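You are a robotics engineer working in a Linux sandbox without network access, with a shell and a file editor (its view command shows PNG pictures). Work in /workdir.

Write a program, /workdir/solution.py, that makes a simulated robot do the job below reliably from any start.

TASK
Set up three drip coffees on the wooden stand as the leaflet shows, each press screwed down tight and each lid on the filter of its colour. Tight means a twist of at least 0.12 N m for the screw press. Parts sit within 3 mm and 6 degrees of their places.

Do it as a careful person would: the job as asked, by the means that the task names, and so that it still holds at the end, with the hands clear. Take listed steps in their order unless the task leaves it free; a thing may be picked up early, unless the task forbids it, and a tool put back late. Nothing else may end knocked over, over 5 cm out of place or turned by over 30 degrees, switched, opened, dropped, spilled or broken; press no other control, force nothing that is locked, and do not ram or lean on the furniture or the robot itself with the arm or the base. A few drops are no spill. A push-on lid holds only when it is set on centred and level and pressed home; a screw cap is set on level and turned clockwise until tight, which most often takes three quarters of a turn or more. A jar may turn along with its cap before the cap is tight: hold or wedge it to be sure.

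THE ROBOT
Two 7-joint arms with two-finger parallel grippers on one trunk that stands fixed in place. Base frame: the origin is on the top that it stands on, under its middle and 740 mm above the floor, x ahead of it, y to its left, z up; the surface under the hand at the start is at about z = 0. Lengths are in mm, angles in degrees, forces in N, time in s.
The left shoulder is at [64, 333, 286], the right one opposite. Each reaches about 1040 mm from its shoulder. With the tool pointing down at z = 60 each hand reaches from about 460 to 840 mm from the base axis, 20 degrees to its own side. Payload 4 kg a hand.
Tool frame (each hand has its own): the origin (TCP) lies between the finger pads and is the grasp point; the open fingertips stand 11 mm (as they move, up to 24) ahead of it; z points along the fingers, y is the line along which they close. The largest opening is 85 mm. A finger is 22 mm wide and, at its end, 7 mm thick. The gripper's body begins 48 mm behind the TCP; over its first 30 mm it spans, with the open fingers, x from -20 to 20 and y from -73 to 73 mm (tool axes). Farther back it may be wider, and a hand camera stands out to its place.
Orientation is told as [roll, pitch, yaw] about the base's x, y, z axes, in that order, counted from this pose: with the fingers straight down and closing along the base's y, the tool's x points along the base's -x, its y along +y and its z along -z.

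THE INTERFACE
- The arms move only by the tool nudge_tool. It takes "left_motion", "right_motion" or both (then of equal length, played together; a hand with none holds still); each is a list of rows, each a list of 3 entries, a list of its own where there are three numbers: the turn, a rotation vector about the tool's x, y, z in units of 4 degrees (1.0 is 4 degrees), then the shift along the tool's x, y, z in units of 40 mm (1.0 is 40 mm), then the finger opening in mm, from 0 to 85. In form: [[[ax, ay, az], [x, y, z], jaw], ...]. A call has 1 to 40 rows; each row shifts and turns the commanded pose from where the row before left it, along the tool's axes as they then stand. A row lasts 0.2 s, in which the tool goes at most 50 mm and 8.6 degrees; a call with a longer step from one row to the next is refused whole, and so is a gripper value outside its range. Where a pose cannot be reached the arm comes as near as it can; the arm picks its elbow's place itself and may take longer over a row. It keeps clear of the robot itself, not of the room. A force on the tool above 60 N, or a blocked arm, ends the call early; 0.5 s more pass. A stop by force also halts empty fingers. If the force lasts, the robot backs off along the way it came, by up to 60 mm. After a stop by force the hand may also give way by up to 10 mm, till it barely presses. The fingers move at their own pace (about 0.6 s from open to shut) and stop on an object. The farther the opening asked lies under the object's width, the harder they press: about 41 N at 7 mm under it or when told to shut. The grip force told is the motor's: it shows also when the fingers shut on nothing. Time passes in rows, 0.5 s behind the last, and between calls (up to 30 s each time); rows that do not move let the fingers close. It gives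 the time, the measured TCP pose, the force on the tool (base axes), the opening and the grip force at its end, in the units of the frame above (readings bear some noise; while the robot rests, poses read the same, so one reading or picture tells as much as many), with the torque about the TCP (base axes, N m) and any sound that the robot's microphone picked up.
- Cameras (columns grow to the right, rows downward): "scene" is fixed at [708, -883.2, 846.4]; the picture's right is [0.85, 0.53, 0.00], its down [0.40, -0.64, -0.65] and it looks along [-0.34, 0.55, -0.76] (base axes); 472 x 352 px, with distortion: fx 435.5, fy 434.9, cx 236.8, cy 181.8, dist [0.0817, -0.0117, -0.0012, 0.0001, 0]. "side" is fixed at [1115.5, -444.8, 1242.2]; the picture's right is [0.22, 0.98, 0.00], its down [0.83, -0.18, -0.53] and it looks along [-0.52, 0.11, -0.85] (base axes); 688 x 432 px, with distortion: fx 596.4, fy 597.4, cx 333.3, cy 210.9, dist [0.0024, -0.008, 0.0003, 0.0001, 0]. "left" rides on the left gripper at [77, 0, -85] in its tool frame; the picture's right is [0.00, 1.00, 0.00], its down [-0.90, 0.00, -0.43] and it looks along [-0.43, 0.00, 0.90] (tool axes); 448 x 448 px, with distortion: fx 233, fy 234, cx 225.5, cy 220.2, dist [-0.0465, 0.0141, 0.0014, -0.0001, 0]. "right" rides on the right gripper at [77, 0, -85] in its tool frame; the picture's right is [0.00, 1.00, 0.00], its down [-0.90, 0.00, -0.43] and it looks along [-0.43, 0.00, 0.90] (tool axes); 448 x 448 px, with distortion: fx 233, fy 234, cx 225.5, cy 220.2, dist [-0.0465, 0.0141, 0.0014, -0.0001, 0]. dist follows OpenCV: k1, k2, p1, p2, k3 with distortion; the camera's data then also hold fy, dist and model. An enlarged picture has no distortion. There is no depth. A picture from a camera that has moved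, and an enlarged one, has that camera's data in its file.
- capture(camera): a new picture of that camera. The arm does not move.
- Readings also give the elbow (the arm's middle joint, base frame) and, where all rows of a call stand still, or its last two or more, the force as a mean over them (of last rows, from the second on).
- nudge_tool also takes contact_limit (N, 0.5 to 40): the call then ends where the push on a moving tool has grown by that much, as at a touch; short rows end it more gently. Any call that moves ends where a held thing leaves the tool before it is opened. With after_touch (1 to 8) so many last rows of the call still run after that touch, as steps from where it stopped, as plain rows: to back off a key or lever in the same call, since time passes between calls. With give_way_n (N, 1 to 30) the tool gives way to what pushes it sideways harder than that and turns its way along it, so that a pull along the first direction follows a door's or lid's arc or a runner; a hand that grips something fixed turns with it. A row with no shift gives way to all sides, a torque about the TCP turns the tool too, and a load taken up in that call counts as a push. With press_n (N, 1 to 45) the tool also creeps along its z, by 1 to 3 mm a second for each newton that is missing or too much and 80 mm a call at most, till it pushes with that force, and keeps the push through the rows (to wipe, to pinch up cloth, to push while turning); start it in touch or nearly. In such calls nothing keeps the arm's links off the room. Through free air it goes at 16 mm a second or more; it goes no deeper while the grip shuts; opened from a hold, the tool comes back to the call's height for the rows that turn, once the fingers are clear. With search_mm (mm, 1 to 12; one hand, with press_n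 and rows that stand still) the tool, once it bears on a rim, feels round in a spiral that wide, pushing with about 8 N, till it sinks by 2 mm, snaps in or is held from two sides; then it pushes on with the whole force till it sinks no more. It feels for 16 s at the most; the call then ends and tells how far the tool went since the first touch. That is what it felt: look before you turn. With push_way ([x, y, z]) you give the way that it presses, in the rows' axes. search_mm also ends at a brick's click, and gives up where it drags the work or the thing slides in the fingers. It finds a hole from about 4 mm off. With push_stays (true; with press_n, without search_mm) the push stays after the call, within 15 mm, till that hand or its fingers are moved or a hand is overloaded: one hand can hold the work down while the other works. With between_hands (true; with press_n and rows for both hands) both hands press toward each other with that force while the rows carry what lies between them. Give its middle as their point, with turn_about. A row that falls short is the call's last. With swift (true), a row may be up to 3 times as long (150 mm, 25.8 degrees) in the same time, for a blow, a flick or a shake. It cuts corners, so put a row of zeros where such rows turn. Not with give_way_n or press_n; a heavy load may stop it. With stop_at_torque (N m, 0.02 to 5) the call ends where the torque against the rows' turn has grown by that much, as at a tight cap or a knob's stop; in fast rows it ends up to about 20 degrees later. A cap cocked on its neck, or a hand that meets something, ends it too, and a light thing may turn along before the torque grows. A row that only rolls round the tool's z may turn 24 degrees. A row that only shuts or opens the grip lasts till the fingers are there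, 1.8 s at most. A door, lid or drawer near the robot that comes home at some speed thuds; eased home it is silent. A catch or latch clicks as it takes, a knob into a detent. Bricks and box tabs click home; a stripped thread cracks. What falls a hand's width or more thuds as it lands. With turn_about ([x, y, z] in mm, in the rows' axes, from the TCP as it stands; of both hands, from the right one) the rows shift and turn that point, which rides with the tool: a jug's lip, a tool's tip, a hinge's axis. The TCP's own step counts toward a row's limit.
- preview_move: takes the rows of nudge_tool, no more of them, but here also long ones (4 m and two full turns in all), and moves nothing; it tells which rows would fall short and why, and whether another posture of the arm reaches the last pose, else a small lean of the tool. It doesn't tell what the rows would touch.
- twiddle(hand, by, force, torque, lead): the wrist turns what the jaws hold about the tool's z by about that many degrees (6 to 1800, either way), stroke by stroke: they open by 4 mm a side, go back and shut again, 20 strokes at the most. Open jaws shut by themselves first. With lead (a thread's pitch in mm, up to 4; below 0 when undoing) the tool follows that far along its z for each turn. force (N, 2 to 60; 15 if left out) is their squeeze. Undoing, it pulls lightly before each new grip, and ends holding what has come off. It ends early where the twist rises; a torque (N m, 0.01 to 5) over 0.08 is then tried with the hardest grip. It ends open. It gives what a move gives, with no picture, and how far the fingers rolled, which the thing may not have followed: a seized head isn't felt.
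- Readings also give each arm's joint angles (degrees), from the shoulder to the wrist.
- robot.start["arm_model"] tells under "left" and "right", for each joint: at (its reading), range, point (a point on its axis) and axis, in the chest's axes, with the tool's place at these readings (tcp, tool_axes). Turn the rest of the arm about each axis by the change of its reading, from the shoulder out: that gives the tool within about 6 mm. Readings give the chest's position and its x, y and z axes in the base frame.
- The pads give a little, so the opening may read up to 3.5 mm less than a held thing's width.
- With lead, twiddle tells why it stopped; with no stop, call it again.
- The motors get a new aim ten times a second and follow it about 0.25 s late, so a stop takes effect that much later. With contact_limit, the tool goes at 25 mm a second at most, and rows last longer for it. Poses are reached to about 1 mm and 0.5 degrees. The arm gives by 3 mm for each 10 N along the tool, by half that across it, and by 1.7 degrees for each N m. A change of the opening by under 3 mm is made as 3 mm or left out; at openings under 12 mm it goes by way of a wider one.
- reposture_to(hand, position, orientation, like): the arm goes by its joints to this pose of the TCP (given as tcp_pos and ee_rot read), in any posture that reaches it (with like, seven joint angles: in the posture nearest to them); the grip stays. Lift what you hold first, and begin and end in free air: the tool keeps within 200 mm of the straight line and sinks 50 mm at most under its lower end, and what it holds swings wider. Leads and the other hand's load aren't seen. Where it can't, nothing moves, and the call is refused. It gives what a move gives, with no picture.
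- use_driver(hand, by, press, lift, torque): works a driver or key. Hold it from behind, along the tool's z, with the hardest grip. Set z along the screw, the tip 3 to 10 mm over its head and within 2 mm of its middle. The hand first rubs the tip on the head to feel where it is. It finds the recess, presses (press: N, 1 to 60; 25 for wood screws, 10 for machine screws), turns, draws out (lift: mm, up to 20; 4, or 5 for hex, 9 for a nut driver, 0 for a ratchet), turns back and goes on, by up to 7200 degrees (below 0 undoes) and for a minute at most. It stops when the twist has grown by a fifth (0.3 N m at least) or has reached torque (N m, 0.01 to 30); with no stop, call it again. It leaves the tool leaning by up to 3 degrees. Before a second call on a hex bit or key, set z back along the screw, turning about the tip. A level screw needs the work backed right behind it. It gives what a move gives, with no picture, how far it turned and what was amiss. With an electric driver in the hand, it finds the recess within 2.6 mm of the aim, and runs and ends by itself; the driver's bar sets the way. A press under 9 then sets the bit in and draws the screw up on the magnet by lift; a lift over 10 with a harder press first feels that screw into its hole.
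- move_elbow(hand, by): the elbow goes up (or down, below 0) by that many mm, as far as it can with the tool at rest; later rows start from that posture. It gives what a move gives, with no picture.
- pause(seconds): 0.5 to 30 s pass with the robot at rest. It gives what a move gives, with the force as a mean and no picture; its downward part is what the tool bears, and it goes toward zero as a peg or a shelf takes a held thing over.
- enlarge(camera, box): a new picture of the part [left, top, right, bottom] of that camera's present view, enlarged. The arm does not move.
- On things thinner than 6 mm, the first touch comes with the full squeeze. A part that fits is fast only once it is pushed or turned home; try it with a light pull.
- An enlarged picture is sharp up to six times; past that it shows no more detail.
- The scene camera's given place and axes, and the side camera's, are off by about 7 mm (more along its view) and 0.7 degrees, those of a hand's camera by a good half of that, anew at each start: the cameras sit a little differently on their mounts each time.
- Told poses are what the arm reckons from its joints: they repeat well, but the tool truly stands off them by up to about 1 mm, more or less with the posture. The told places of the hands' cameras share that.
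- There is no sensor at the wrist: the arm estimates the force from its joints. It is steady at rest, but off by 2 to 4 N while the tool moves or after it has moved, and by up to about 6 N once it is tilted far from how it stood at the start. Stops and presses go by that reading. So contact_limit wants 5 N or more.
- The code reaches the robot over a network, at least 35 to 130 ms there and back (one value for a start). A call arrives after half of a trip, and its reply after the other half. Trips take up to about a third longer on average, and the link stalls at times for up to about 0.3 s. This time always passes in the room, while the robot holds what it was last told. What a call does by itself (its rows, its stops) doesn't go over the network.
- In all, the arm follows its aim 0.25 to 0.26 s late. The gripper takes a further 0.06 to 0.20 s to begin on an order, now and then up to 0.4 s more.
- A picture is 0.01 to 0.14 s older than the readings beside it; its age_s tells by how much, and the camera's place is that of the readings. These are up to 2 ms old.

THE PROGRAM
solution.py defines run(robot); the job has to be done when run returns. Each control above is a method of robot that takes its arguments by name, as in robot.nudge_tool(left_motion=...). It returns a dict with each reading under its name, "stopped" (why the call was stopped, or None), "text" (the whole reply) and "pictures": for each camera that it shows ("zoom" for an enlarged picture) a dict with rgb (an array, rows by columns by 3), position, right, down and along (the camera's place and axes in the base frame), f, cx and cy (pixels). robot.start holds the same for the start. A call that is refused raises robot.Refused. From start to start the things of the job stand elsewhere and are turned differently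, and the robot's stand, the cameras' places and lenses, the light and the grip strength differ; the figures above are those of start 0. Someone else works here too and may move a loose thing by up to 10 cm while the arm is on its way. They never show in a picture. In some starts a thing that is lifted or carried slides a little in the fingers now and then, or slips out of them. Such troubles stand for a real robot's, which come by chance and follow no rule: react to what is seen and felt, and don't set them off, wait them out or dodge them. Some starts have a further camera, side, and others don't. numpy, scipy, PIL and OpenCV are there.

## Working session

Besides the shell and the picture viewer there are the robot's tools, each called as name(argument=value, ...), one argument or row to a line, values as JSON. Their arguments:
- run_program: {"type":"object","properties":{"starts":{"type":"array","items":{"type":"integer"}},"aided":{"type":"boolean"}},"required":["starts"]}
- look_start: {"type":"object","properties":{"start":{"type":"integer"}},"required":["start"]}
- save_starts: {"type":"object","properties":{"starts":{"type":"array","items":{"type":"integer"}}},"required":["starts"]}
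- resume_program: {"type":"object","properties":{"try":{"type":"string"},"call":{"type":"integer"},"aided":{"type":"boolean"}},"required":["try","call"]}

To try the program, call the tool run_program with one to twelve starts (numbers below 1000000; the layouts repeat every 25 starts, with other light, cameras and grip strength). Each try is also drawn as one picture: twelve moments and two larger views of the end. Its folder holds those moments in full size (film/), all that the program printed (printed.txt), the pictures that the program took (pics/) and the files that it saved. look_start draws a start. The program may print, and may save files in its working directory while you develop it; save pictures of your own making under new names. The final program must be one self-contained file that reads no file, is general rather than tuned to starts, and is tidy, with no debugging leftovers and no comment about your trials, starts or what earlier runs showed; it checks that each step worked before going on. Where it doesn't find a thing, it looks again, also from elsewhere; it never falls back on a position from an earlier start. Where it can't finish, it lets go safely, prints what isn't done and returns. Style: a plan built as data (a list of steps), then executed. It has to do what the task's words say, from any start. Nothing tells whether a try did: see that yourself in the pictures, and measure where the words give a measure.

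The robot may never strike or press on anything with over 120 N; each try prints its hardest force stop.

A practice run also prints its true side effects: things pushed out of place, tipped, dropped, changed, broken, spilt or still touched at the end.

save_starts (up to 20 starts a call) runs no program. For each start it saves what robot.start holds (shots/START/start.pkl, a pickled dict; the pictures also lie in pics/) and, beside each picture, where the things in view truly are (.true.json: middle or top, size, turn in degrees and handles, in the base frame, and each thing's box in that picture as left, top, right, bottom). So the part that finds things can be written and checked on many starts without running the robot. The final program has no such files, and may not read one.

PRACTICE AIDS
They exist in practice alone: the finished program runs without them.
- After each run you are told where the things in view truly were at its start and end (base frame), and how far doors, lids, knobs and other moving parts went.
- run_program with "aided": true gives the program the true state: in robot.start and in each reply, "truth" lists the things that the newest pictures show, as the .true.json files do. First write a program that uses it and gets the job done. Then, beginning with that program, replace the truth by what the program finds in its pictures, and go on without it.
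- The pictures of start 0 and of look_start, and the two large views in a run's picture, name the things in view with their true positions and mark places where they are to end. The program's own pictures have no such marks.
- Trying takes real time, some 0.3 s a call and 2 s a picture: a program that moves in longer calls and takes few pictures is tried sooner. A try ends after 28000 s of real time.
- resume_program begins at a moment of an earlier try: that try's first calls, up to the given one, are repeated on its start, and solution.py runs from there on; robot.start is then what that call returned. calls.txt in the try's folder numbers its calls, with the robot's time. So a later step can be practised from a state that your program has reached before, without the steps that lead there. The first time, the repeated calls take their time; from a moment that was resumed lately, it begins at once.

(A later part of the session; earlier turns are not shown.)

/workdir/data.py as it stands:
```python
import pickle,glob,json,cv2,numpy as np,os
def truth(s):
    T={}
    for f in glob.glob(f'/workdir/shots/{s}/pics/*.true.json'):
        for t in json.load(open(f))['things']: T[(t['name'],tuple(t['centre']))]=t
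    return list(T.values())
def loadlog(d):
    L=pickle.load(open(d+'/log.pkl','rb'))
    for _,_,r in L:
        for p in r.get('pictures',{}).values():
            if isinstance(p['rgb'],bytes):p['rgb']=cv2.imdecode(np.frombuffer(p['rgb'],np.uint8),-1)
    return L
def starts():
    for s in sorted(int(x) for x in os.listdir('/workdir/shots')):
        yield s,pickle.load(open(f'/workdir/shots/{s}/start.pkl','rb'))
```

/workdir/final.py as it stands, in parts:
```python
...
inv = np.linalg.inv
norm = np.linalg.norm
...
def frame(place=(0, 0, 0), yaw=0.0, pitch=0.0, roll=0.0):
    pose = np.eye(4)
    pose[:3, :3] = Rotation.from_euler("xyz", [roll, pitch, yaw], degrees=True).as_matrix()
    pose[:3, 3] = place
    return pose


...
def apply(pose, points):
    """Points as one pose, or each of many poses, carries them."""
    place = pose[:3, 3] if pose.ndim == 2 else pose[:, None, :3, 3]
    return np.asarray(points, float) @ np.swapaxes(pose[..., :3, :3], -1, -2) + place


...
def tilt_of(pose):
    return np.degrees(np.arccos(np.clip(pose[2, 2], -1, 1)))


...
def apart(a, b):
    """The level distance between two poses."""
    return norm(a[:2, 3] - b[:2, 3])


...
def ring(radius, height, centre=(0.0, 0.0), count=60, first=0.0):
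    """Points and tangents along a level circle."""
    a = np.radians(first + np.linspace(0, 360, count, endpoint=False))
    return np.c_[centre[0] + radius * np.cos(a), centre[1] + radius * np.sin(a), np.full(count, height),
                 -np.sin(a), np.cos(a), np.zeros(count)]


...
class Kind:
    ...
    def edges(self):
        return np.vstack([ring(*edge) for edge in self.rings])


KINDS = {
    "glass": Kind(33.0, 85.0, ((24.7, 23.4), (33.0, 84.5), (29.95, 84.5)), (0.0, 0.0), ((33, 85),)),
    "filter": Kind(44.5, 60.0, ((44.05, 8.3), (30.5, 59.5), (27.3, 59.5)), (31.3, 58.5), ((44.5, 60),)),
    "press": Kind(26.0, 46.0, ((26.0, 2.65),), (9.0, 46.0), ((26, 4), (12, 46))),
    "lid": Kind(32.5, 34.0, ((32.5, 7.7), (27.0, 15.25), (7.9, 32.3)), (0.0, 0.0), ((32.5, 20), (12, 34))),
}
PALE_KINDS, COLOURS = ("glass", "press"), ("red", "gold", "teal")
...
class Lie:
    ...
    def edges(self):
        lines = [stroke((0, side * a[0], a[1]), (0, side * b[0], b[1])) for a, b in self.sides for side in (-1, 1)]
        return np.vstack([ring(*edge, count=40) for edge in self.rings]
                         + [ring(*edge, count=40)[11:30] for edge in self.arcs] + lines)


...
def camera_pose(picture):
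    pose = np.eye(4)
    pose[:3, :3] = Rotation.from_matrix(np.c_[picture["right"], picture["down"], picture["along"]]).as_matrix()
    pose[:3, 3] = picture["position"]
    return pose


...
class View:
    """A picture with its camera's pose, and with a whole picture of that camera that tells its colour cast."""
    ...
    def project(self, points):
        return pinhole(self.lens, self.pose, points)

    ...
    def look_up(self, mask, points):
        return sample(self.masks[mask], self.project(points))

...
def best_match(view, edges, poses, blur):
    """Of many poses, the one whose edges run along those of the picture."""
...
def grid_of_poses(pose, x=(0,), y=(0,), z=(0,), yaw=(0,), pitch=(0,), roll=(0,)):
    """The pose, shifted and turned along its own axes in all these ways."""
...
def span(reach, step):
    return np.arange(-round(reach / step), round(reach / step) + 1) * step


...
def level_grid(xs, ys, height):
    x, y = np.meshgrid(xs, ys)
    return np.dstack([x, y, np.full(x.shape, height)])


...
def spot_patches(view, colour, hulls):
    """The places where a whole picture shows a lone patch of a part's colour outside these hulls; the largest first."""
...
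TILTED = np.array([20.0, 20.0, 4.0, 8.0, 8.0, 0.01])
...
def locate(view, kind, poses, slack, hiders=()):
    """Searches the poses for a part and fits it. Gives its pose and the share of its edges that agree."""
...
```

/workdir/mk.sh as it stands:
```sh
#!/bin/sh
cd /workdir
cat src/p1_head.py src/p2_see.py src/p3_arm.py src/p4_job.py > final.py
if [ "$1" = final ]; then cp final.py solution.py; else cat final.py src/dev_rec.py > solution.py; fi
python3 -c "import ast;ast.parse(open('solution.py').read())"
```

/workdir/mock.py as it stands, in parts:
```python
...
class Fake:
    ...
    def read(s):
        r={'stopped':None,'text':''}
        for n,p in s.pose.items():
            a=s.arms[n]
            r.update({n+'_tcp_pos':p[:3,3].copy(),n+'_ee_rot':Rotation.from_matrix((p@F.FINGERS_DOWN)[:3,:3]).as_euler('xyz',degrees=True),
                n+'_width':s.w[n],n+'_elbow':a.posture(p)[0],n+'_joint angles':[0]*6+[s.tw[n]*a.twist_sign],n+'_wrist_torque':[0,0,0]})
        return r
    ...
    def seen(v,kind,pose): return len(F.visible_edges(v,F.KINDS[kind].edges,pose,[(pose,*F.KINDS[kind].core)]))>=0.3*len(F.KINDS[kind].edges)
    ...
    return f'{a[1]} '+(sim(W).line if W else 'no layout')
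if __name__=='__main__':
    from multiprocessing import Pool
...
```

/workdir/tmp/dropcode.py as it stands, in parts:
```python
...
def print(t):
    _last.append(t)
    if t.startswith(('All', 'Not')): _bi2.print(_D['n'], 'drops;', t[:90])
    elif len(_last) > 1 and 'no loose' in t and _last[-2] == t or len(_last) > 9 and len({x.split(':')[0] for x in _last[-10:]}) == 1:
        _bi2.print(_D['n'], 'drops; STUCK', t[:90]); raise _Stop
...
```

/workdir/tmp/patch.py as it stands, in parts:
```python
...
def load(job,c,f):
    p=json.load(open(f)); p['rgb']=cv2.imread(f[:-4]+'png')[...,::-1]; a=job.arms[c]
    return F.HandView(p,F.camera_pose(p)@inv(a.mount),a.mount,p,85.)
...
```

```bash
cd /workdir && sed -n 186,408p src/p2_see.py; cat tmp/patch3.py | head -40; sed -n 1,40p off.py
```

```text
             "black": (abs(red - 0.16) < 0.2) & (blue > -0.12) & (light < 0.6),
             "pale": (red > 0.075) & (red < 0.3) & (blue > -0.25) & (light > 0.5)}
    masks["print"] = masks["red"] | masks["gold"] | masks["teal"] | masks["wood"]
    return {name: mask.astype(np.float32) for name, mask in masks.items()}


class View:
    """A picture with its camera's pose, and with a whole picture of that camera that tells its colour cast."""
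    TRUST = 0.3     # the fixed cameras are far off and known only roughly

    def __init__(self, picture, pose, whole):
        self.lens, self.rgb, self.pose, self.whole = picture, np.ascontiguousarray(picture["rgb"]), pose, whole

    @cached_property
    def lab(self):
        lab = cv2.cvtColor(self.rgb, cv2.COLOR_RGB2LAB).astype(np.float32) * np.float32([1, 2, 2])
        return cv2.GaussianBlur(lab, (0, 0), 0.8)

    @cached_property
    def masks(self):
        return colour_masks(self.rgb, table_colour(self.rgb, table_colour(self.whole["rgb"])))

    def project(self, points):
        return pinhole(self.lens, self.pose, points)

    def scale(self, point):
        """Pixels to the mm at a point."""
        return self.lens["f"] / max((point - self.pose[:3, 3]) @ self.pose[:3, 2], 1.0)

    def shows(self, points):
        pixels = self.project(points)
        return np.all((pixels > 1) & (pixels < np.array(self.rgb.shape[1::-1]) - 2), axis=-1)

    def look_up(self, mask, points):
        return sample(self.masks[mask], self.project(points))

    def edge_field(self, blur):
        """The direction of the edges as doubled angles, of length near 1 where there is one."""
        image = cv2.GaussianBlur(self.lab, (0, 0), blur)
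        return doubled_angles(image, 1.5 / (1 + blur))


class HandView(View):
    """A picture of a hand's camera, in which the gripper hides things."""
    TRUST = 1.0

    def __init__(self, picture, tool, mount, whole, opening):
        super().__init__(picture, tool @ mount, whole)
        self.tool, self.opening = tool, opening

    def shows(self, points):
        shown = super().shows(points)
        eye, local = apply(inv(self.tool), self.pose[:3, 3]), apply(inv(self.tool), points)
        for face in (12.0, -12.0):
            share = np.minimum((eye[0] - face) / np.maximum(eye[0] - local[..., 0], 1e-3), 1.0)
            x, y, z = np.moveaxis(eye + (local - eye) * share[..., None], -1, 0)
            out, back = abs(y) - self.opening / 2, tip_ahead(self.opening) + 1.5 - z
            finger = (back > 0) & (out > -1.5) & (out < 16 + 1.2 * np.maximum(back - 25, 0))
            shown &= ~((x < 13) & (finger | (z < -38)))
        return shown


def doubled_angles(image, floor):
    gx, gy = cv2.Sobel(image, -1, 1, 0) / 8, cv2.Sobel(image, -1, 0, 1) / 8
    power = (gx * gx + gy * gy).sum(axis=2)
    field = np.dstack([(gx * gx - gy * gy).sum(axis=2), (2 * gx * gy).sum(axis=2)])
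    return field / (power + floor * np.sqrt(power) + floor ** 2)[..., None]


def behind(view, points, pose, radius, height):
    """Which points an upright cylinder at this pose hides."""
    eye, local = apply(inv(pose), view.pose[:3, 3]), apply(inv(pose), points)
    levels = np.linspace(np.clip(local[:, 2] + 2, 0, None), height, 12)
    share = ((levels - local[:, 2]) / (eye[2] - local[:, 2]))[..., None]
    return (local[:, 2] < height) & (norm((local + share * (eye - local))[..., :2], axis=-1) < radius).any(axis=0)


# ------------------------------------------------------------------ fitting edges

def edge_pixels(view, edges, poses):
    """Pixels and normals of a model's edges at one or many poses."""
    pixels = view.project(apply(poses, edges[:, :3]))
    tangents = unit(view.project(apply(poses, edges[:, :3] + 0.3 * edges[:, 3:])) - pixels)
    return pixels, tangents[..., ::-1] * [1, -1]


def best_match(view, edges, poses, blur):
    """Of many poses, the one whose edges run along those of the picture."""
    field, scores = view.edge_field(max(0.7, blur * view.scale(poses[0][:3, 3]))), []
    for some in np.array_split(poses, len(poses) // 2000 + 1):
        pixels, normals = edge_pixels(view, edges, some)
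        found, nx, ny = sample(field, pixels), normals[..., 0], normals[..., 1]
        scores.append((found[..., 0] * (nx * nx - ny * ny) + found[..., 1] * 2 * nx * ny).mean(axis=1))
    return poses[np.concatenate(scores).argmax()]


def find_edges(view, edges, pose, window):
    """The model's points that have an edge of the picture near, with its pixels and normals."""
    pixels, normals = edge_pixels(view, edges, pose)
    reach = max(2.0, window * view.scale(pose[:3, 3]))
    steps = np.arange(-np.ceil(2 * reach) - 1, np.ceil(2 * reach) + 2) / 2
    profile = sample(view.lab, pixels[:, None] + normals[:, None] * steps[:, None])
    slope = norm(profile[:, 2:] - profile[:, :-2], axis=2)
    peak, each = slope.argmax(axis=1), np.arange(len(edges))
    good = (peak > 0) & (peak < slope.shape[1] - 1) & (slope[each, peak] > 1.5)
    peak = np.clip(peak, 1, slope.shape[1] - 2)
    before, top, after = (slope[each, peak + k] for k in (-1, 0, 1))
    offset = steps[peak + 1] + 0.25 * (before - after) / np.minimum(before - 2 * top + after, -1e-6)
    return edges[good, :3], (pixels + normals * offset[:, None])[good], normals[good]


def misfit(view, camera, pose, found):
    """How far found edges lie off the model, in mm."""
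    points, pixels, normals = found
    return ((pinhole(view.lens, camera, apply(pose, points)) - pixels) * normals).sum(axis=1) / view.scale(pose[:3, 3])


def fit_edges(view, edges, pose, slack, windows=(1.5, 0.9, 0.6)):
    """Fits a pose that may be off by about slack (shift, turn). Also gives the share of edges that agree."""
    move, grain = np.zeros(6), max(0.2, 0.5 / view.scale(pose[:3, 3]))
    for window in windows:
        found = find_edges(view, edges, pose @ small_move(move), window)
        move = least_squares(
            lambda six: np.r_[misfit(view, view.pose, pose @ small_move(six), found), 0.3 * six / slack],
            move, loss="soft_l1" if window > 1 else "cauchy", f_scale=grain, x_scale=slack, max_nfev=15).x
    pose = pose @ small_move(move)
    return pose, np.sum(abs(misfit(view, view.pose, pose, found)) < 1.5 * grain) / max(len(edges), 1)


def grid_of_poses(pose, x=(0,), y=(0,), z=(0,), yaw=(0,), pitch=(0,), roll=(0,)):
    """The pose, shifted and turned along its own axes in all these ways."""
    values = np.array(list(itertools.product(x, y, z, yaw, pitch, roll)), float)
    moves = np.tile(np.eye(4), (len(values), 1, 1))
    moves[:, :3, :3] = Rotation.from_euler("ZYX", values[:, 3:], degrees=True).as_matrix()
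    moves[:, :3, 3] = values[:, :3]
    return pose @ moves


def span(reach, step):
    return np.arange(-round(reach / step), round(reach / step) + 1) * step


def visible_edges(view, edges, pose, hiders=()):
    """The edges that neither the gripper nor one of the cylinders (pose, radius, height) hides."""
    points = apply(pose, edges[:, :3])
    shown = view.shows(points)
    for hider in hiders:
        shown &= ~behind(view, points, *hider)
    return edges[shown]


# ------------------------------------------------------------------ finding things

def level_grid(xs, ys, height):
    x, y = np.meshgrid(xs, ys)
    return np.dstack([x, y, np.full(x.shape, height)])


class Layer:
    """A picture laid out on a level plane under its camera."""
    OFFSETS = level_grid(span(60, 2), span(60, 2), 0)
    RADII, DOUBLED = norm(OFFSETS, axis=2), 2 * np.arctan2(OFFSETS[..., 1], OFFSETS[..., 0])

    def __init__(self, view, height):
        self.points = level_grid(span(550, 2), span(550, 2), height) + view.pose[:3, 3] * [1, 1, 0]
        self.view, self.pixels, self.shown = view, view.project(self.points), view.shows(self.points).astype(np.float32)

    def mean_over(self, values, kernel):
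        cover = cv2.filter2D(self.shown, -1, abs(kernel) / abs(kernel).sum())
        return cv2.filter2D(values * self.shown, -1, kernel / abs(kernel).sum()) / np.maximum(cover, 0.7)

    def roundness(self, radius):
        """How well the edges run along a circle round each point."""
        field = doubled_angles(cv2.GaussianBlur(sample(self.view.lab, self.pixels), (0, 0), 0.7), 3.0)
        band = np.exp(-(self.RADII - radius) ** 2 / 2)
        return np.maximum(self.mean_over(field[..., 0], band * np.cos(self.DOUBLED))
                          + self.mean_over(field[..., 1], band * np.sin(self.DOUBLED)), 0) * 2 / np.pi

    def filled(self, mask, inner, outer):
        """How much of a band round each point a mask of the picture covers."""
        band = 1.0 * ((self.RADII >= inner) & (self.RADII < outer))
        return self.mean_over(sample(mask, self.pixels), band)

    def peaks(self, score):
        """The cells, with their places on the table, where a score is highest; the best first."""
        cells = map(tuple, np.argwhere((score > 0.15) & (score == maximum_filter(score, 41))))
        return [(cell, frame(self.points[cell] * [1, 1, 0])) for cell in sorted(cells, key=lambda cell: -score[cell])]


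def spot_things(view):
    """All upright parts on the table that a whole picture shows, the plainest first."""
    names, maps = [], []
    for kind, shape in KINDS.items():
        radius, height = shape.rings[0]
        layer = Layer(view, height)
        roundness = layer.roundness(radius)
        if kind == "filter":
            roundness = np.sqrt(roundness * Layer(view, shape.height).roundness(29.0))
        for colour in ("",) if kind in PALE_KINDS else COLOURS:
            inside = layer.filled(view.masks[colour or "pale"], radius - 12, radius - 2)
            around = layer.filled(view.masks[colour or "pale"], radius + 3, radius + 12)
            names.append((kind, colour))
            maps.append(roundness * np.maximum(inside - 0.6 * around, 0))
    which = np.argmax(maps, axis=0)
    return [Thing(*names[which[cell]], pose) for cell, pose in layer.peaks(np.max(maps, axis=0))]


def spot_patches(view, colour, hulls):
    """The places where a whole picture shows a lone patch of a part's colour outside these hulls; the largest first."""
    layer, strange, patches = Layer(view, 25), view.masks[colour or "pale"].copy(), []
    for points in hulls:
        cv2.fillConvexPoly(strange, cv2.convexHull(np.int32(view.project(points))), 0)
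    covered = 1 - closed(np.uint8(closed(sample(strange, layer.pixels), 1) < 0.5), 2)       # without thin edges
    ground = sample(np.maximum(view.masks["table"], view.masks["wood"]), layer.pixels)
    count, labels, boxes, _ = cv2.connectedComponentsWithStats(np.uint8(closed(covered, 6) * layer.shown))
    for k in range(1, count):
        if boxes[k, 4] > 22 and boxes[k, 2:4].max() < 62:
            border = cv2.dilate(np.uint8(labels == k), np.ones((13, 13))) > (labels == k)
            if layer.shown[border].mean() > 0.9 and ground[border].mean() > 0.35:
                patches.append((boxes[k, 4], frame(layer.points[labels == k].mean(axis=0) * [1, 1, 0])))
    return [place for _, place in sorted(patches, key=FIRST, reverse=True)]


import sys,glob,re,os,pickle; sys.path.insert(0,'/workdir')
from data import loadlog
import final as F, numpy as np, cv2
if not os.path.exists('tmp/fallen_views.pkl'):
  out=[]
  for d in sorted(glob.glob('runs/0[34]*')):
    if not os.path.exists(d+'/log.pkl') or os.path.getsize(d+'/log.pkl')>3e8 or not os.path.exists(d+'/lines.txt'): continue
    ev=[]; caps=[]
    for l in open(d+'/lines.txt'):
        if l.startswith('### ') or l.startswith('## '): caps=[]
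        m=re.match(r'(\d+) capture',l)
        if m: caps.append(int(m[1]))
        m=re.match(r'  # find_fallen (\w+) at \[[^\]]*\] \[([-\d.]+),([-\d.]+),',l)
        if m: ev+=[(c,m[1],float(m[2]),float(m[3])) for c in caps[-3:]]
    if not ev: continue
    L=loadlog(d)
    class R: start=L[0][2]
    for cap,kind,x,y in ev:
        n,k,r=L[cap]; a=F.Arm(R,k['camera'],dict(R.start)); p=r['pictures'][k['camera']]; v=F.HandView(p,F.camera_pose(p)@F.inv(a.mount),a.mount,p,85.)
        if v.shows(F.hull(F.frame((x,y,0)),50,30)).all(): out.append((d,cap,kind,x,y,v))
  pickle.dump(out,open('tmp/fallen_views.pkl','wb'))
V=pickle.load(open('tmp/fallen_views.pkl','rb')); print(len(V),sum(v[2]=='press' for v in V))
src=open('final.py').read(); a=src.index('def spot_patches('); b=src.index('def votes(')
for thin,area in((2,60),(2,25),(1,60),(1,40),(1,25),(1,15)):
    exec(src[a:b].replace('< 0.5), 2)',f'< 0.5), {thin})').replace('> 60 and',f'> {area} and'),F.__dict__)
    miss=[]; n=0
    for d,cap,kind,x,y,v in V:
        P=[p for c in (('',) if kind in F.PALE_KINDS else F.COLOURS) for p in F.spot_patches(v,c,[])]; n+=len(P)
        if min([np.hypot(p[0,3]-x,p[1,3]-y) for p in P]+[99])>42: miss.append(f'{d[14:]}/{cap}{kind[0]}')
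    print(thin,area,'patches',n,'missed',miss)
"""offline helpers: views of a logged run with truth"""
import sys,re,glob; sys.path.insert(0,'/workdir')
from final import *
from data import loadlog
def kind_of(name):
    for k in('lid','press','glass','filter'):
        if name.endswith(k): return k
def true_pose(t):
    k=kind_of(t['name']); return frame((*t['centre'][:2],t['centre'][2]-{'glass':42.6,'filter':30,'press':23,'lid':17}[k] if t['tilt'] else t['foot_top_z'][0]),t['yaw'])
class Run:
    def __init__(s,d):
        s.d=d=d if d.startswith('runs/') else 'runs/'+d; s.L=loadlog(d); st=s.L[0][2]; s.state=[]; rd=dict(st)
        for n,kw,r in s.L: rd={**rd,**{k:v for k,v in r.items() if k.startswith(('left','right'))}}; s.state.append(rd)
        s.mount={h:inv(s.tool(0,h))@camera_pose(st['pictures'][h]) for h in('left','right')}
        s.corr={h:np.eye(4) for h in s.mount}; h=None
        for l in open(d+'/lines.txt'):
            m=re.match(r"### calibrate \('(\w+)",l)
            if m: h=m[1]
            if 'solve_mounting' in l:
                v=[float(x) for x in re.findall(r'-?\d+\.\d*',l)]; s.corr[h]=small_move(np.array(v[:6]))
    def tool(s,i,h): r=s.state[i]; return frame(r[h+'_tcp_pos'],*r[h+'_ee_rot'][::-1])@FINGERS_DOWN
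    def view(s,i):
        n,kw,r=s.L[i]; h=kw['camera']; p=list(r['pictures'].values())[0]
        v=View(p,s.tool(i,h),s.mount[h]@s.corr[h],s.state[i][h+'_width']); v.hand=h; v.truth=r.get('truth') or []; v.held=s.state[i][h+'_finger_force']>10; v.i=i
        return v
    def zooms(s): return [i for i,(n,_,_) in enumerate(s.L) if n=='enlarge']
def draw(view,sets,k=2):
    im=cv2.resize(view.rgb[...,::-1],None,fx=k,fy=k,interpolation=cv2.INTER_CUBIC).copy()
    for pts,col in sets:
        for p in (view.project(pts)+.5)*k-.5: cv2.circle(im,tuple(np.round(p*8).astype(int).tolist()),8,col,-1,cv2.LINE_AA,3)
    cv2.putText(im,str(getattr(view,'i','')),(4,18),0,.6,(0,0,255),2)
    return im
def sheet(ims,cols=3,f='/workdir/tmp/o.png'):
    ims=list(ims)
    while len(ims)%cols: ims.append(ims[0]*0)
    cv2.imwrite(f,np.vstack([np.hstack(ims[k:k+cols]) for k in range(0,len(ims),cols)]))
```

```bash
cd /workdir && ./mk.sh final; cat > tmp/exam_data.py <<'E'
import sys,glob,re,os,pickle,json; sys.path.insert(0,'/workdir')
from data import loadlog
import numpy as np, cv2
out=[]
for d in sorted(glob.glob('runs/04[2345]*')+glob.glob('runs/03[123]*')):
    if not os.path.exists(d+'/lines.txt'): continue
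    ev=[]; seen=[]
    for l in open(d+'/lines.txt'):
        m=re.match(r"(\d+) enlarge \{'camera': '(\w+)",l)
        if m: cap=int(m[1]); cam=m[2]
        m=re.match(r'  # find_fallen (\w+) at \[\s*([-\d.e]+)\s+([-\d.e]+)\s*\] (None)?',l)
        if m:
            x,y=float(m[2]),float(m[3])
            if sum(k==m[1] and abs(x-a)+abs(y-b)<30 for k,a,b in seen)<2:
                seen.append((m[1],x,y)); ev.append((cap,cam,m[1],x,y,not m[4]))
    if not ev: continue
    print(d,len(ev),os.path.exists(d+'/log.pkl'),flush=True)
    if not os.path.exists(d+'/log.pkl'): continue
    L=pickle.load(open(d+'/log.pkl','rb'))
    for cap,cam,kind,x,y,found in ev:
        r=L[cap][2]; out.append(dict(run=d[5:],cap=cap,kind=kind,x=x,y=y,found=found,pic=r['pictures']['zoom'],whole=L[0][2]['pictures'][cam],truth=r.get('truth')))
    del L
pickle.dump(out,open('tmp/exam.pkl','wb')); print(len(out))
E
python3 tmp/exam_data.py | tr '\n' ';'; ls runs/044_start256/pics | wc -l; ls runs/044_start256/pics | tail -4; ls runs/044_start256
```

```text
runs/031_start104 1 True;runs/031_start109 23 True;runs/032_start102 2 True;runs/032_start125 1 True;runs/032_start132 6 True;runs/032_start137 32 True;runs/033_start151 6 True;runs/042_start218 3 True;runs/043_start226 1 True;runs/043_start234 1 True;runs/043_start238 1 True;runs/044_start251 50 False;runs/044_start252 3 True;runs/044_start253 10 True;runs/044_start254 34 True;runs/044_start255 79 False;runs/044_start256 92 False;runs/044_start257 27 True;runs/044_start258 67 False;runs/045_start251 8 True;runs/045_start254 4 True;runs/045_start255 7 True;runs/045_start256 2 True;runs/045_start257 7 True;runs/045_start258 5 True;184;1216
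997_zoom.json
997_zoom.png
998_zoom.json
998_zoom.png
lines.txt
pics
printed.txt
solution.py
```

```bash
cd /workdir && ls runs/045_start251/pics | grep png | sed -n 1,40p | tr '\n' ' '; grep -E "^[0-9]+ (enlarge|capture)" runs/045_start251/lines.txt | head -30 | awk '{printf "%s%s ",$1,substr($2,1,1)}'; echo; cat runs/044_start256/pics/998_zoom.json | head -c 600; echo; python3 -c "
import pickle
d=pickle.load(open('tmp/exam.pkl','rb')); print({k:(v if k!='rgb' else type(v)) for k,v in d[0]['pic'].items()}); print(d[-1]['truth'][:1])"
```

```text
000_left.png 000_right.png 000_scene.png 000_side.png 008_left.png 009_zoom.png 010_zoom.png 011_zoom.png 012_zoom.png 013_zoom.png 014_zoom.png 015_zoom.png 016_zoom.png 020_left.png 021_zoom.png 022_zoom.png 023_zoom.png 024_zoom.png 025_zoom.png 029_left.png 030_zoom.png 032_zoom.png 033_zoom.png 034_zoom.png 038_zoom.png 042_zoom.png 045_zoom.png 049_zoom.png 053_zoom.png 063_zoom.png 067_zoom.png 072_zoom.png 075_zoom.png 079_zoom.png 084_right.png 088_zoom.png 096_left.png 097_zoom.png 100_zoom.png 110_zoom.png 6c 7e 8e 9e 10e 11e 12e 13e 14e 17c 18e 19e 20e 21e 22e 25c 26e 27e 28e 29e 32e 35e 38e 41e 44e 51e 54e 58e 61e 64e 
{"position": [557.9, -894.1, 257.3], "right": [-0.7455, -0.6665, 0.0016], "down": [-0.6032, 0.6757, 0.4238], "along": [-0.2835, 0.315, -0.9057], "f": 829.3, "cx": -375.6, "cy": 468.5, "age_s": 0.039}
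{'position': array([ 508.9, -322.3,  254.5]), 'right': array([ 0.0193, -0.9998, -0.0031]), 'down': array([-0.9027, -0.0186,  0.43  ]), 'along': array([-0.43  , -0.0055, -0.9028]), 'f': 444.2, 'cx': 218.9, 'cy': 436.2, 'age_s': 0.083, 'rgb': <class 'bytes'>}
[{'name': 'coffee stand', 'centre': [302.0, -124.0, 11.0], 'size': [350.0, 106.0, 22.0], 'yaw': -45.0, 'tilt': 0, 'foot_top_z': [0.0, 22.0]}]
```

```bash
cd /workdir && cat >> tmp/exam_data.py <<'E'
for d in ('runs/044_start251','runs/044_start255','runs/044_start256','runs/044_start258'):
    files=sorted((f for f in glob.glob(d+'/pics/*.png') if '/000_' not in f),key=lambda f:int(f.split('/')[-1].split('_')[0])); k=-1; seen=[]
    def pic(f):
        p={a:(np.array(b) if isinstance(b,list) else b) for a,b in json.load(open(f[:-3]+'json')).items()}; p['rgb']=cv2.imencode('.png',cv2.imread(f)[...,::-1])[1].tobytes(); return p
    for l in open(d+'/lines.txt'):
        m=re.match(r"(\d+) (enlarge|capture) \{'camera': '(\w+)",l)
        if m: k+=1; cap=int(m[1]); cam=m[3]
        m=re.match(r'  # find_fallen (\w+) at \[\s*([-\d.e]+)\s+([-\d.e]+)\s*\] (None)?',l)
        if m and k<len(files):
            x,y=float(m[2]),float(m[3])
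            if sum(kk==m[1] and abs(x-a)+abs(y-b)<30 for kk,a,b in seen)<2:
                seen.append((m[1],x,y)); assert 'zoom' in files[k]
                out.append(dict(run=d[5:],cap=cap,kind=m[1],x=x,y=y,found=not m[4],pic=pic(files[k]),whole=pic(f'{d}/pics/000_{cam}.png'),truth=None))
pickle.dump(out,open('tmp/exam.pkl','wb')); print(len(out))
E
python3 tmp/exam_data.py | tail -1
cat > tmp/exam.py <<'E'
import sys,pickle; sys.path.insert(0,'/workdir')
import final as F, numpy as np, cv2
from final import *
D=pickle.load(open('/workdir/tmp/exam.pkl','rb'))
def dec(p): return dict(p,rgb=cv2.imdecode(np.frombuffer(p['rgb'],np.uint8),-1))
def view(e): p=dec(e['pic']); return View(p,camera_pose(p),dec(e['whole']))
def colour(e):
    if e['kind'] in PALE_KINDS: return ''
    v=view(e); pts=apply(frame((e['x'],e['y'],0)),level_grid(span(30,3),span(30,3),25).reshape(-1,3))
    return max(COLOURS,key=lambda c:v.look_up(c,pts).mean())
def tile(e,k,sets=(),size=200,txt=''):
    v=view(e); im=v.rgb[...,::-1].copy()
    for pts in sets:
        for p in v.project(pts): cv2.circle(im,tuple(np.round(p).astype(int).tolist()),2,(255,0,255),-1)
    im=cv2.resize(im,(size,size),interpolation=cv2.INTER_AREA); cv2.putText(im,f"{k} {e['kind'][:2]} {txt}",(3,14),0,.45,(0,0,255),1); return im
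def sheet(ims,cols=8):
    ims=list(ims)
    while len(ims)%cols: ims.append(ims[0]*0)
    cv2.imwrite('/workdir/tmp/o.png',np.vstack([np.hstack(ims[k:k+cols]) for k in range(0,len(ims),cols)]))
E
python3 - <<'E'
import sys; sys.path.insert(0,'/workdir/tmp')
from exam import *
ims=[]
for k,e in enumerate(D):
    if e['found'] or e['run']<'044': continue
    v=view(e); c=colour(e)
    P=[p for p in spot_patches(v,c,[]) if apart(p,frame((e['x'],e['y'],0)))<25]
    if P: ims.append(tile(e,k,size=160))
print(len(ims)); sheet(ims[:60],10)
E
```

```text
472
27
```

View /workdir/tmp/o.png

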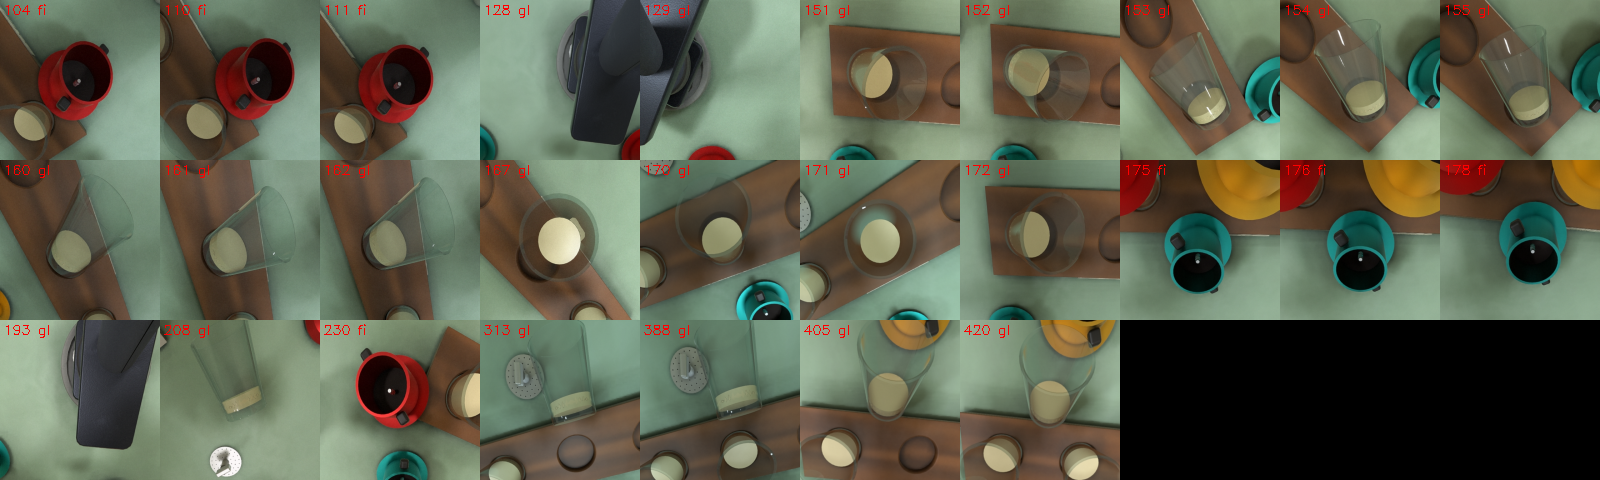

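```bash
cd /workdir && cat > tmp/lean.py <<'E'
import sys,time; sys.path.insert(0,'/workdir/tmp')
from exam import *
def find_leaning(view, kind, colour, place):
    shape, pivot = KINDS[kind], frame((0, 0, min(KINDS[kind].height / 2, 23)))
    place = min([*spot_patches(view, colour, ()), place], key=lambda patch: apart(patch, place) or 30)
    poses = grid_of_poses(place @ pivot, span(12, 3), span(12, 3), (8, 20), range(0, 360, 12), range(0, 71, 7))
    pose = best_match(view, shape.edges[::2], poses @ inv(pivot), 1.2)
    poses = grid_of_poses(pose @ pivot, span(3, 1), span(3, 1), span(8, 4), pitch=span(6, 2), roll=span(6, 2))
    return locate(view, kind, poses @ inv(pivot), TILTED)
if __name__=='__main__':
    ims=[]
    for k in (104,110,151,152,153,154,155,160,161,162,167,170,171,172,175,178,230,405,420,313,208,128,193):
        e=D[k]; v=view(e); t=time.time(); p,a=find_leaning(v,e['kind'],colour(e),frame((e['x'],e['y'],0)))
        mid=apply(p,(0,0,KINDS[e['kind']].height/2))
        T=[(t['centre'],t['tilt']) for t in e['truth'] or [] if t['name'].endswith(e['kind']) and norm(np.array(t['centre'][:2])-mid[:2])<40]
        print(k,e['kind'],mid.round(),round(tilt_of(p)),f'{a:.2f}',T,f'{time.time()-t:.1f}s')
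        ims.append(tile(e,k,[apply(p,KINDS[e['kind']].edges[:,:3])],txt=f'{a:.2f}'))
    sheet(ims,8)
E
python3 tmp/lean.py
```

```text
104 filter [ 153. -190.   41.] 26 0.97 [([155.0, -186.0, 41.0], 26)] 1.8s
110 filter [ 153. -190.   42.] 26 0.99 [([155.0, -186.0, 41.0], 26)] 1.5s
151 glass [247. -95.  36.] 75 0.32 [([261.0, -104.0, 59.0], 25)] 1.6s
152 glass [ 257. -103.   50.] 36 0.76 [([260.0, -102.0, 59.0], 36)] 1.6s
153 glass [ 214. -132.   31.] 70 0.74 [([233.0, -153.0, 50.0], 68)] 1.8s
154 glass [ 185. -191.   52.] 71 0.73 [([200.0, -209.0, 53.0], 60)] 1.7s
155 glass [ 188. -185.   50.] 70 0.73 [([200.0, -209.0, 52.0], 62)] 1.6s
160 glass [ 291. -215.   54.] 72 0.76 [([279.0, -233.0, 56.0], 53)] 1.7s
161 glass [ 236. -269.   51.] 73 0.34 [([210.0, -275.0, 56.0], 53)] 1.6s
162 glass [ 237. -262.   36.] 72 0.34 [([210.0, -275.0, 56.0], 53)] 1.5s
167 glass [ 462. -236.   67.] 0 0.99 [([457.0, -237.0, 65.0], 0)] 1.5s
170 glass [ 384. -198.   59.] 18 0.77 [([375.0, -199.0, 59.0], 19)] 1.6s
171 glass [ 439. -215.   53.] 0 1.00 [([430.0, -215.0, 53.0], 0)] 1.4s
172 glass [ 282. -109.   60.] 24 0.75 [([283.0, -109.0, 59.0], 24)] 1.5s
175 filter [ 288. -172.   42.] 27 1.00 [([290.0, -173.0, 41.0], 27)] 1.5s
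178 filter [ 288. -173.   42.] 27 0.99 [([290.0, -173.0, 41.0], 27)] 1.5s
230 filter [166. -57.  28.] 17 0.98 [] 1.7s
405 glass [318. -31.  52.] 9 0.30 [] 1.6s
420 glass [319. -31.  55.] 12 0.29 [] 1.6s
313 glass [ 418. -187.   39.] 73 0.23 [] 1.6s
208 glass [ 643. -216.   52.] 69 0.29 [] 1.5s
128 glass [ -6. -18.  55.] 73 0.22 [] 1.6s
193 glass [ 5. -5. 55.] 71 0.67 [] 1.6s
```

View /workdir/tmp/o.png

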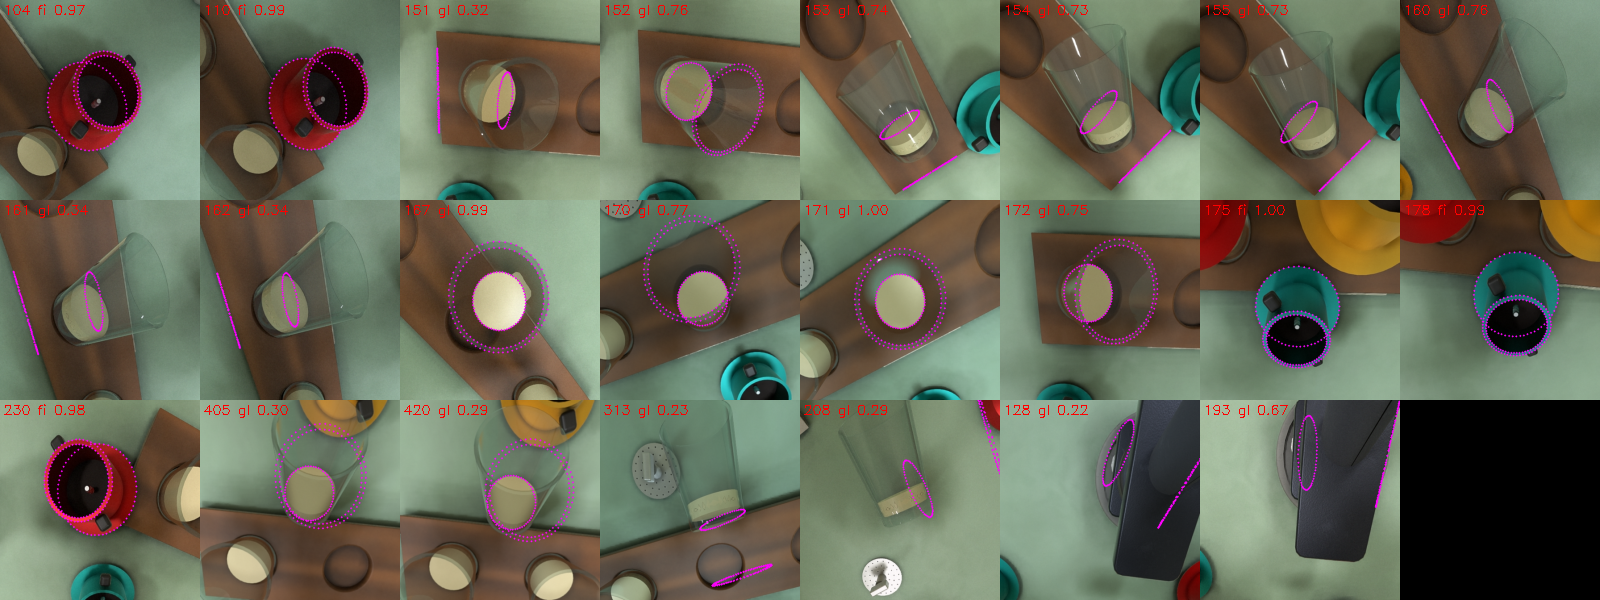

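```bash
cd /workdir && python3 - <<'E'
s=open('tmp/lean.py').read()
a=s.index('def find_leaning'); b=s.index("if __name__")
s=s[:a]+'''def find_leaning(view, kind, colour, place):
    shape, pivot = KINDS[kind], frame((0, 0, KINDS[kind].rings[0][1]))
    place = min([*spot_patches(view, colour, ()), place], key=lambda patch: apart(patch, place) or 30)
    poses = grid_of_poses(place @ pivot, span(18, 2), span(18, 2), (5, 20), range(0, 360, 20), range(0, 61, 12))
    middle = best_match(view, ring(shape.rings[0][0], 0, count=30), poses, 1.0)[:3, 3]
    poses = grid_of_poses(frame(middle), span(2, 2), span(2, 2), span(8, 8), pitch=span(60, 3), roll=span(60, 3))
    pose = best_match(view, shape.edges[::2], poses[poses[:, 2, 2] > 0.45] @ inv(pivot), 0.8)
    poses = grid_of_poses(pose @ pivot, span(2, 1), span(2, 1), span(6, 3), pitch=span(4, 1), roll=span(4, 1))
    return locate(view, kind, poses @ inv(pivot), TILTED)
'''+s[b:]
open('tmp/lean.py','w').write(s)
E
python3 tmp/lean.py
```

```text
104 filter [ 147. -193.   37.] 16 0.29 [([155.0, -186.0, 41.0], 26)] 1.7s
110 filter [ 146. -195.   21.] 13 0.27 [([155.0, -186.0, 41.0], 26)] 2.1s
151 glass [ 258. -104.   51.] 25 0.73 [([261.0, -104.0, 59.0], 25)] 2.0s
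152 glass [ 257. -103.   50.] 36 0.74 [([260.0, -102.0, 59.0], 36)] 2.0s
153 glass [ 208. -134.   50.] 54 0.39 [([233.0, -153.0, 50.0], 68)] 1.6s
154 glass [ 189. -190.   56.] 9 0.16 [([200.0, -209.0, 53.0], 60)] 1.4s
155 glass [ 179. -183.   24.] 70 0.72 [([200.0, -209.0, 52.0], 62)] 1.6s
160 glass [ 276. -237.   59.] 53 0.39 [([279.0, -233.0, 56.0], 53)] 1.5s
161 glass [ 222. -270.   55.] 15 0.23 [([210.0, -275.0, 56.0], 53)] 1.4s
162 glass [ 222. -270.   55.] 16 0.24 [([210.0, -275.0, 56.0], 53)] 1.4s
167 glass [ 462. -236.   67.] 0 0.99 [([457.0, -237.0, 65.0], 0)] 1.5s
170 glass [ 384. -198.   60.] 18 0.79 [([375.0, -199.0, 59.0], 19)] 1.5s
171 glass [ 439. -215.   53.] 0 1.00 [([430.0, -215.0, 53.0], 0)] 1.4s
172 glass [ 282. -109.   60.] 24 0.78 [([283.0, -109.0, 59.0], 24)] 1.5s
175 filter [ 288. -172.   42.] 27 1.00 [([290.0, -173.0, 41.0], 27)] 1.4s
178 filter [ 283. -179.   44.] 16 0.33 [([290.0, -173.0, 41.0], 27)] 1.4s
230 filter [166. -57.  32.] 12 0.47 [] 1.5s
405 glass [305. -38.  61.] 42 0.30 [] 1.4s
420 glass [324. -22.  55.] 30 0.83 [] 1.4s
313 glass [ 428. -169.   65.] 41 0.21 [] 1.4s
208 glass [ 626. -190.   39.] 18 0.19 [] 1.4s
128 glass [  7. -17.  59.] 63 0.19 [] 1.5s
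193 glass [ 17. -54.  29.] 68 0.16 [] 2.0s
```

```bash
cd /workdir && python3 - <<'E'
s=open('tmp/lean.py').read()
a=s.index('def find_leaning'); b=s.index("if __name__")
s=s[:a]+'''def find_leaning(view, kind, colour, place):
    pivot, fits = frame((0, 0, min(KINDS[kind].height / 2, 23))), []
    place = min([*spot_patches(view, colour, ()), place], key=lambda patch: apart(patch, place) or 30)
    for tilt in range(0, 50, 7):
        poses = grid_of_poses(place @ pivot, span(15, 3), span(15, 3), (8, 20), range(0, 360, 9), (tilt,))
        pose = best_match(view, KINDS[kind].edges[::2], poses @ inv(pivot), 1.2)
        poses = grid_of_poses(pose @ pivot, span(2, 1), span(2, 1), span(8, 4), pitch=span(4, 2), roll=span(4, 2))
        fits.append(locate(view, kind, poses @ inv(pivot), TILTED))
    return max(fits, key=lambda fit: fit[1])
'''+s[b:]
open('tmp/lean.py','w').write(s)
E
python3 tmp/lean.py
```

```text
104 filter [ 153. -190.   41.] 26 0.98 [([155.0, -186.0, 41.0], 26)] 2.6s
110 filter [ 153. -190.   42.] 26 0.99 [([155.0, -186.0, 41.0], 26)] 2.4s
151 glass [ 258. -104.   50.] 25 0.65 [([261.0, -104.0, 59.0], 25)] 3.0s
152 glass [ 257. -103.   50.] 36 0.74 [([260.0, -102.0, 59.0], 36)] 3.3s
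153 glass [ 224. -141.   64.] 2 0.24 [([233.0, -153.0, 50.0], 68)] 3.3s
154 glass [ 191. -193.   64.] 8 0.23 [([200.0, -209.0, 53.0], 60)] 3.3s
155 glass [ 199. -197.   64.] 16 0.23 [([200.0, -209.0, 52.0], 62)] 3.2s
160 glass [ 276. -237.   59.] 53 0.43 [([279.0, -233.0, 56.0], 53)] 3.2s
161 glass [ 207. -279.   57.] 53 0.54 [([210.0, -275.0, 56.0], 53)] 3.0s
162 glass [ 207. -279.   57.] 51 0.41 [([210.0, -275.0, 56.0], 53)] 2.7s
167 glass [ 462. -236.   67.] 0 0.99 [([457.0, -237.0, 65.0], 0)] 2.6s
170 glass [ 384. -198.   59.] 18 0.78 [([375.0, -199.0, 59.0], 19)] 3.1s
171 glass [ 439. -215.   53.] 0 1.00 [([430.0, -215.0, 53.0], 0)] 3.1s
172 glass [ 282. -109.   60.] 24 0.77 [([283.0, -109.0, 59.0], 24)] 3.1s
175 filter [ 288. -172.   42.] 27 1.00 [([290.0, -173.0, 41.0], 27)] 3.2s
178 filter [ 288. -173.   42.] 27 0.99 [([290.0, -173.0, 41.0], 27)] 3.2s
230 filter [166. -57.  28.] 17 0.99 [] 3.2s
405 glass [325. -22.  54.] 30 0.52 [] 3.3s
420 glass [324. -22.  55.] 30 0.84 [] 3.3s
313 glass [ 416. -180.   41.] 29 0.23 [] 3.1s
208 glass [ 632. -186.   57.] 12 0.23 [] 3.2s
128 glass [ -0. -26.  48.] 34 0.26 [] 3.4s
193 glass [ 15. -18.  60.] 28 0.29 [] 3.3s
```

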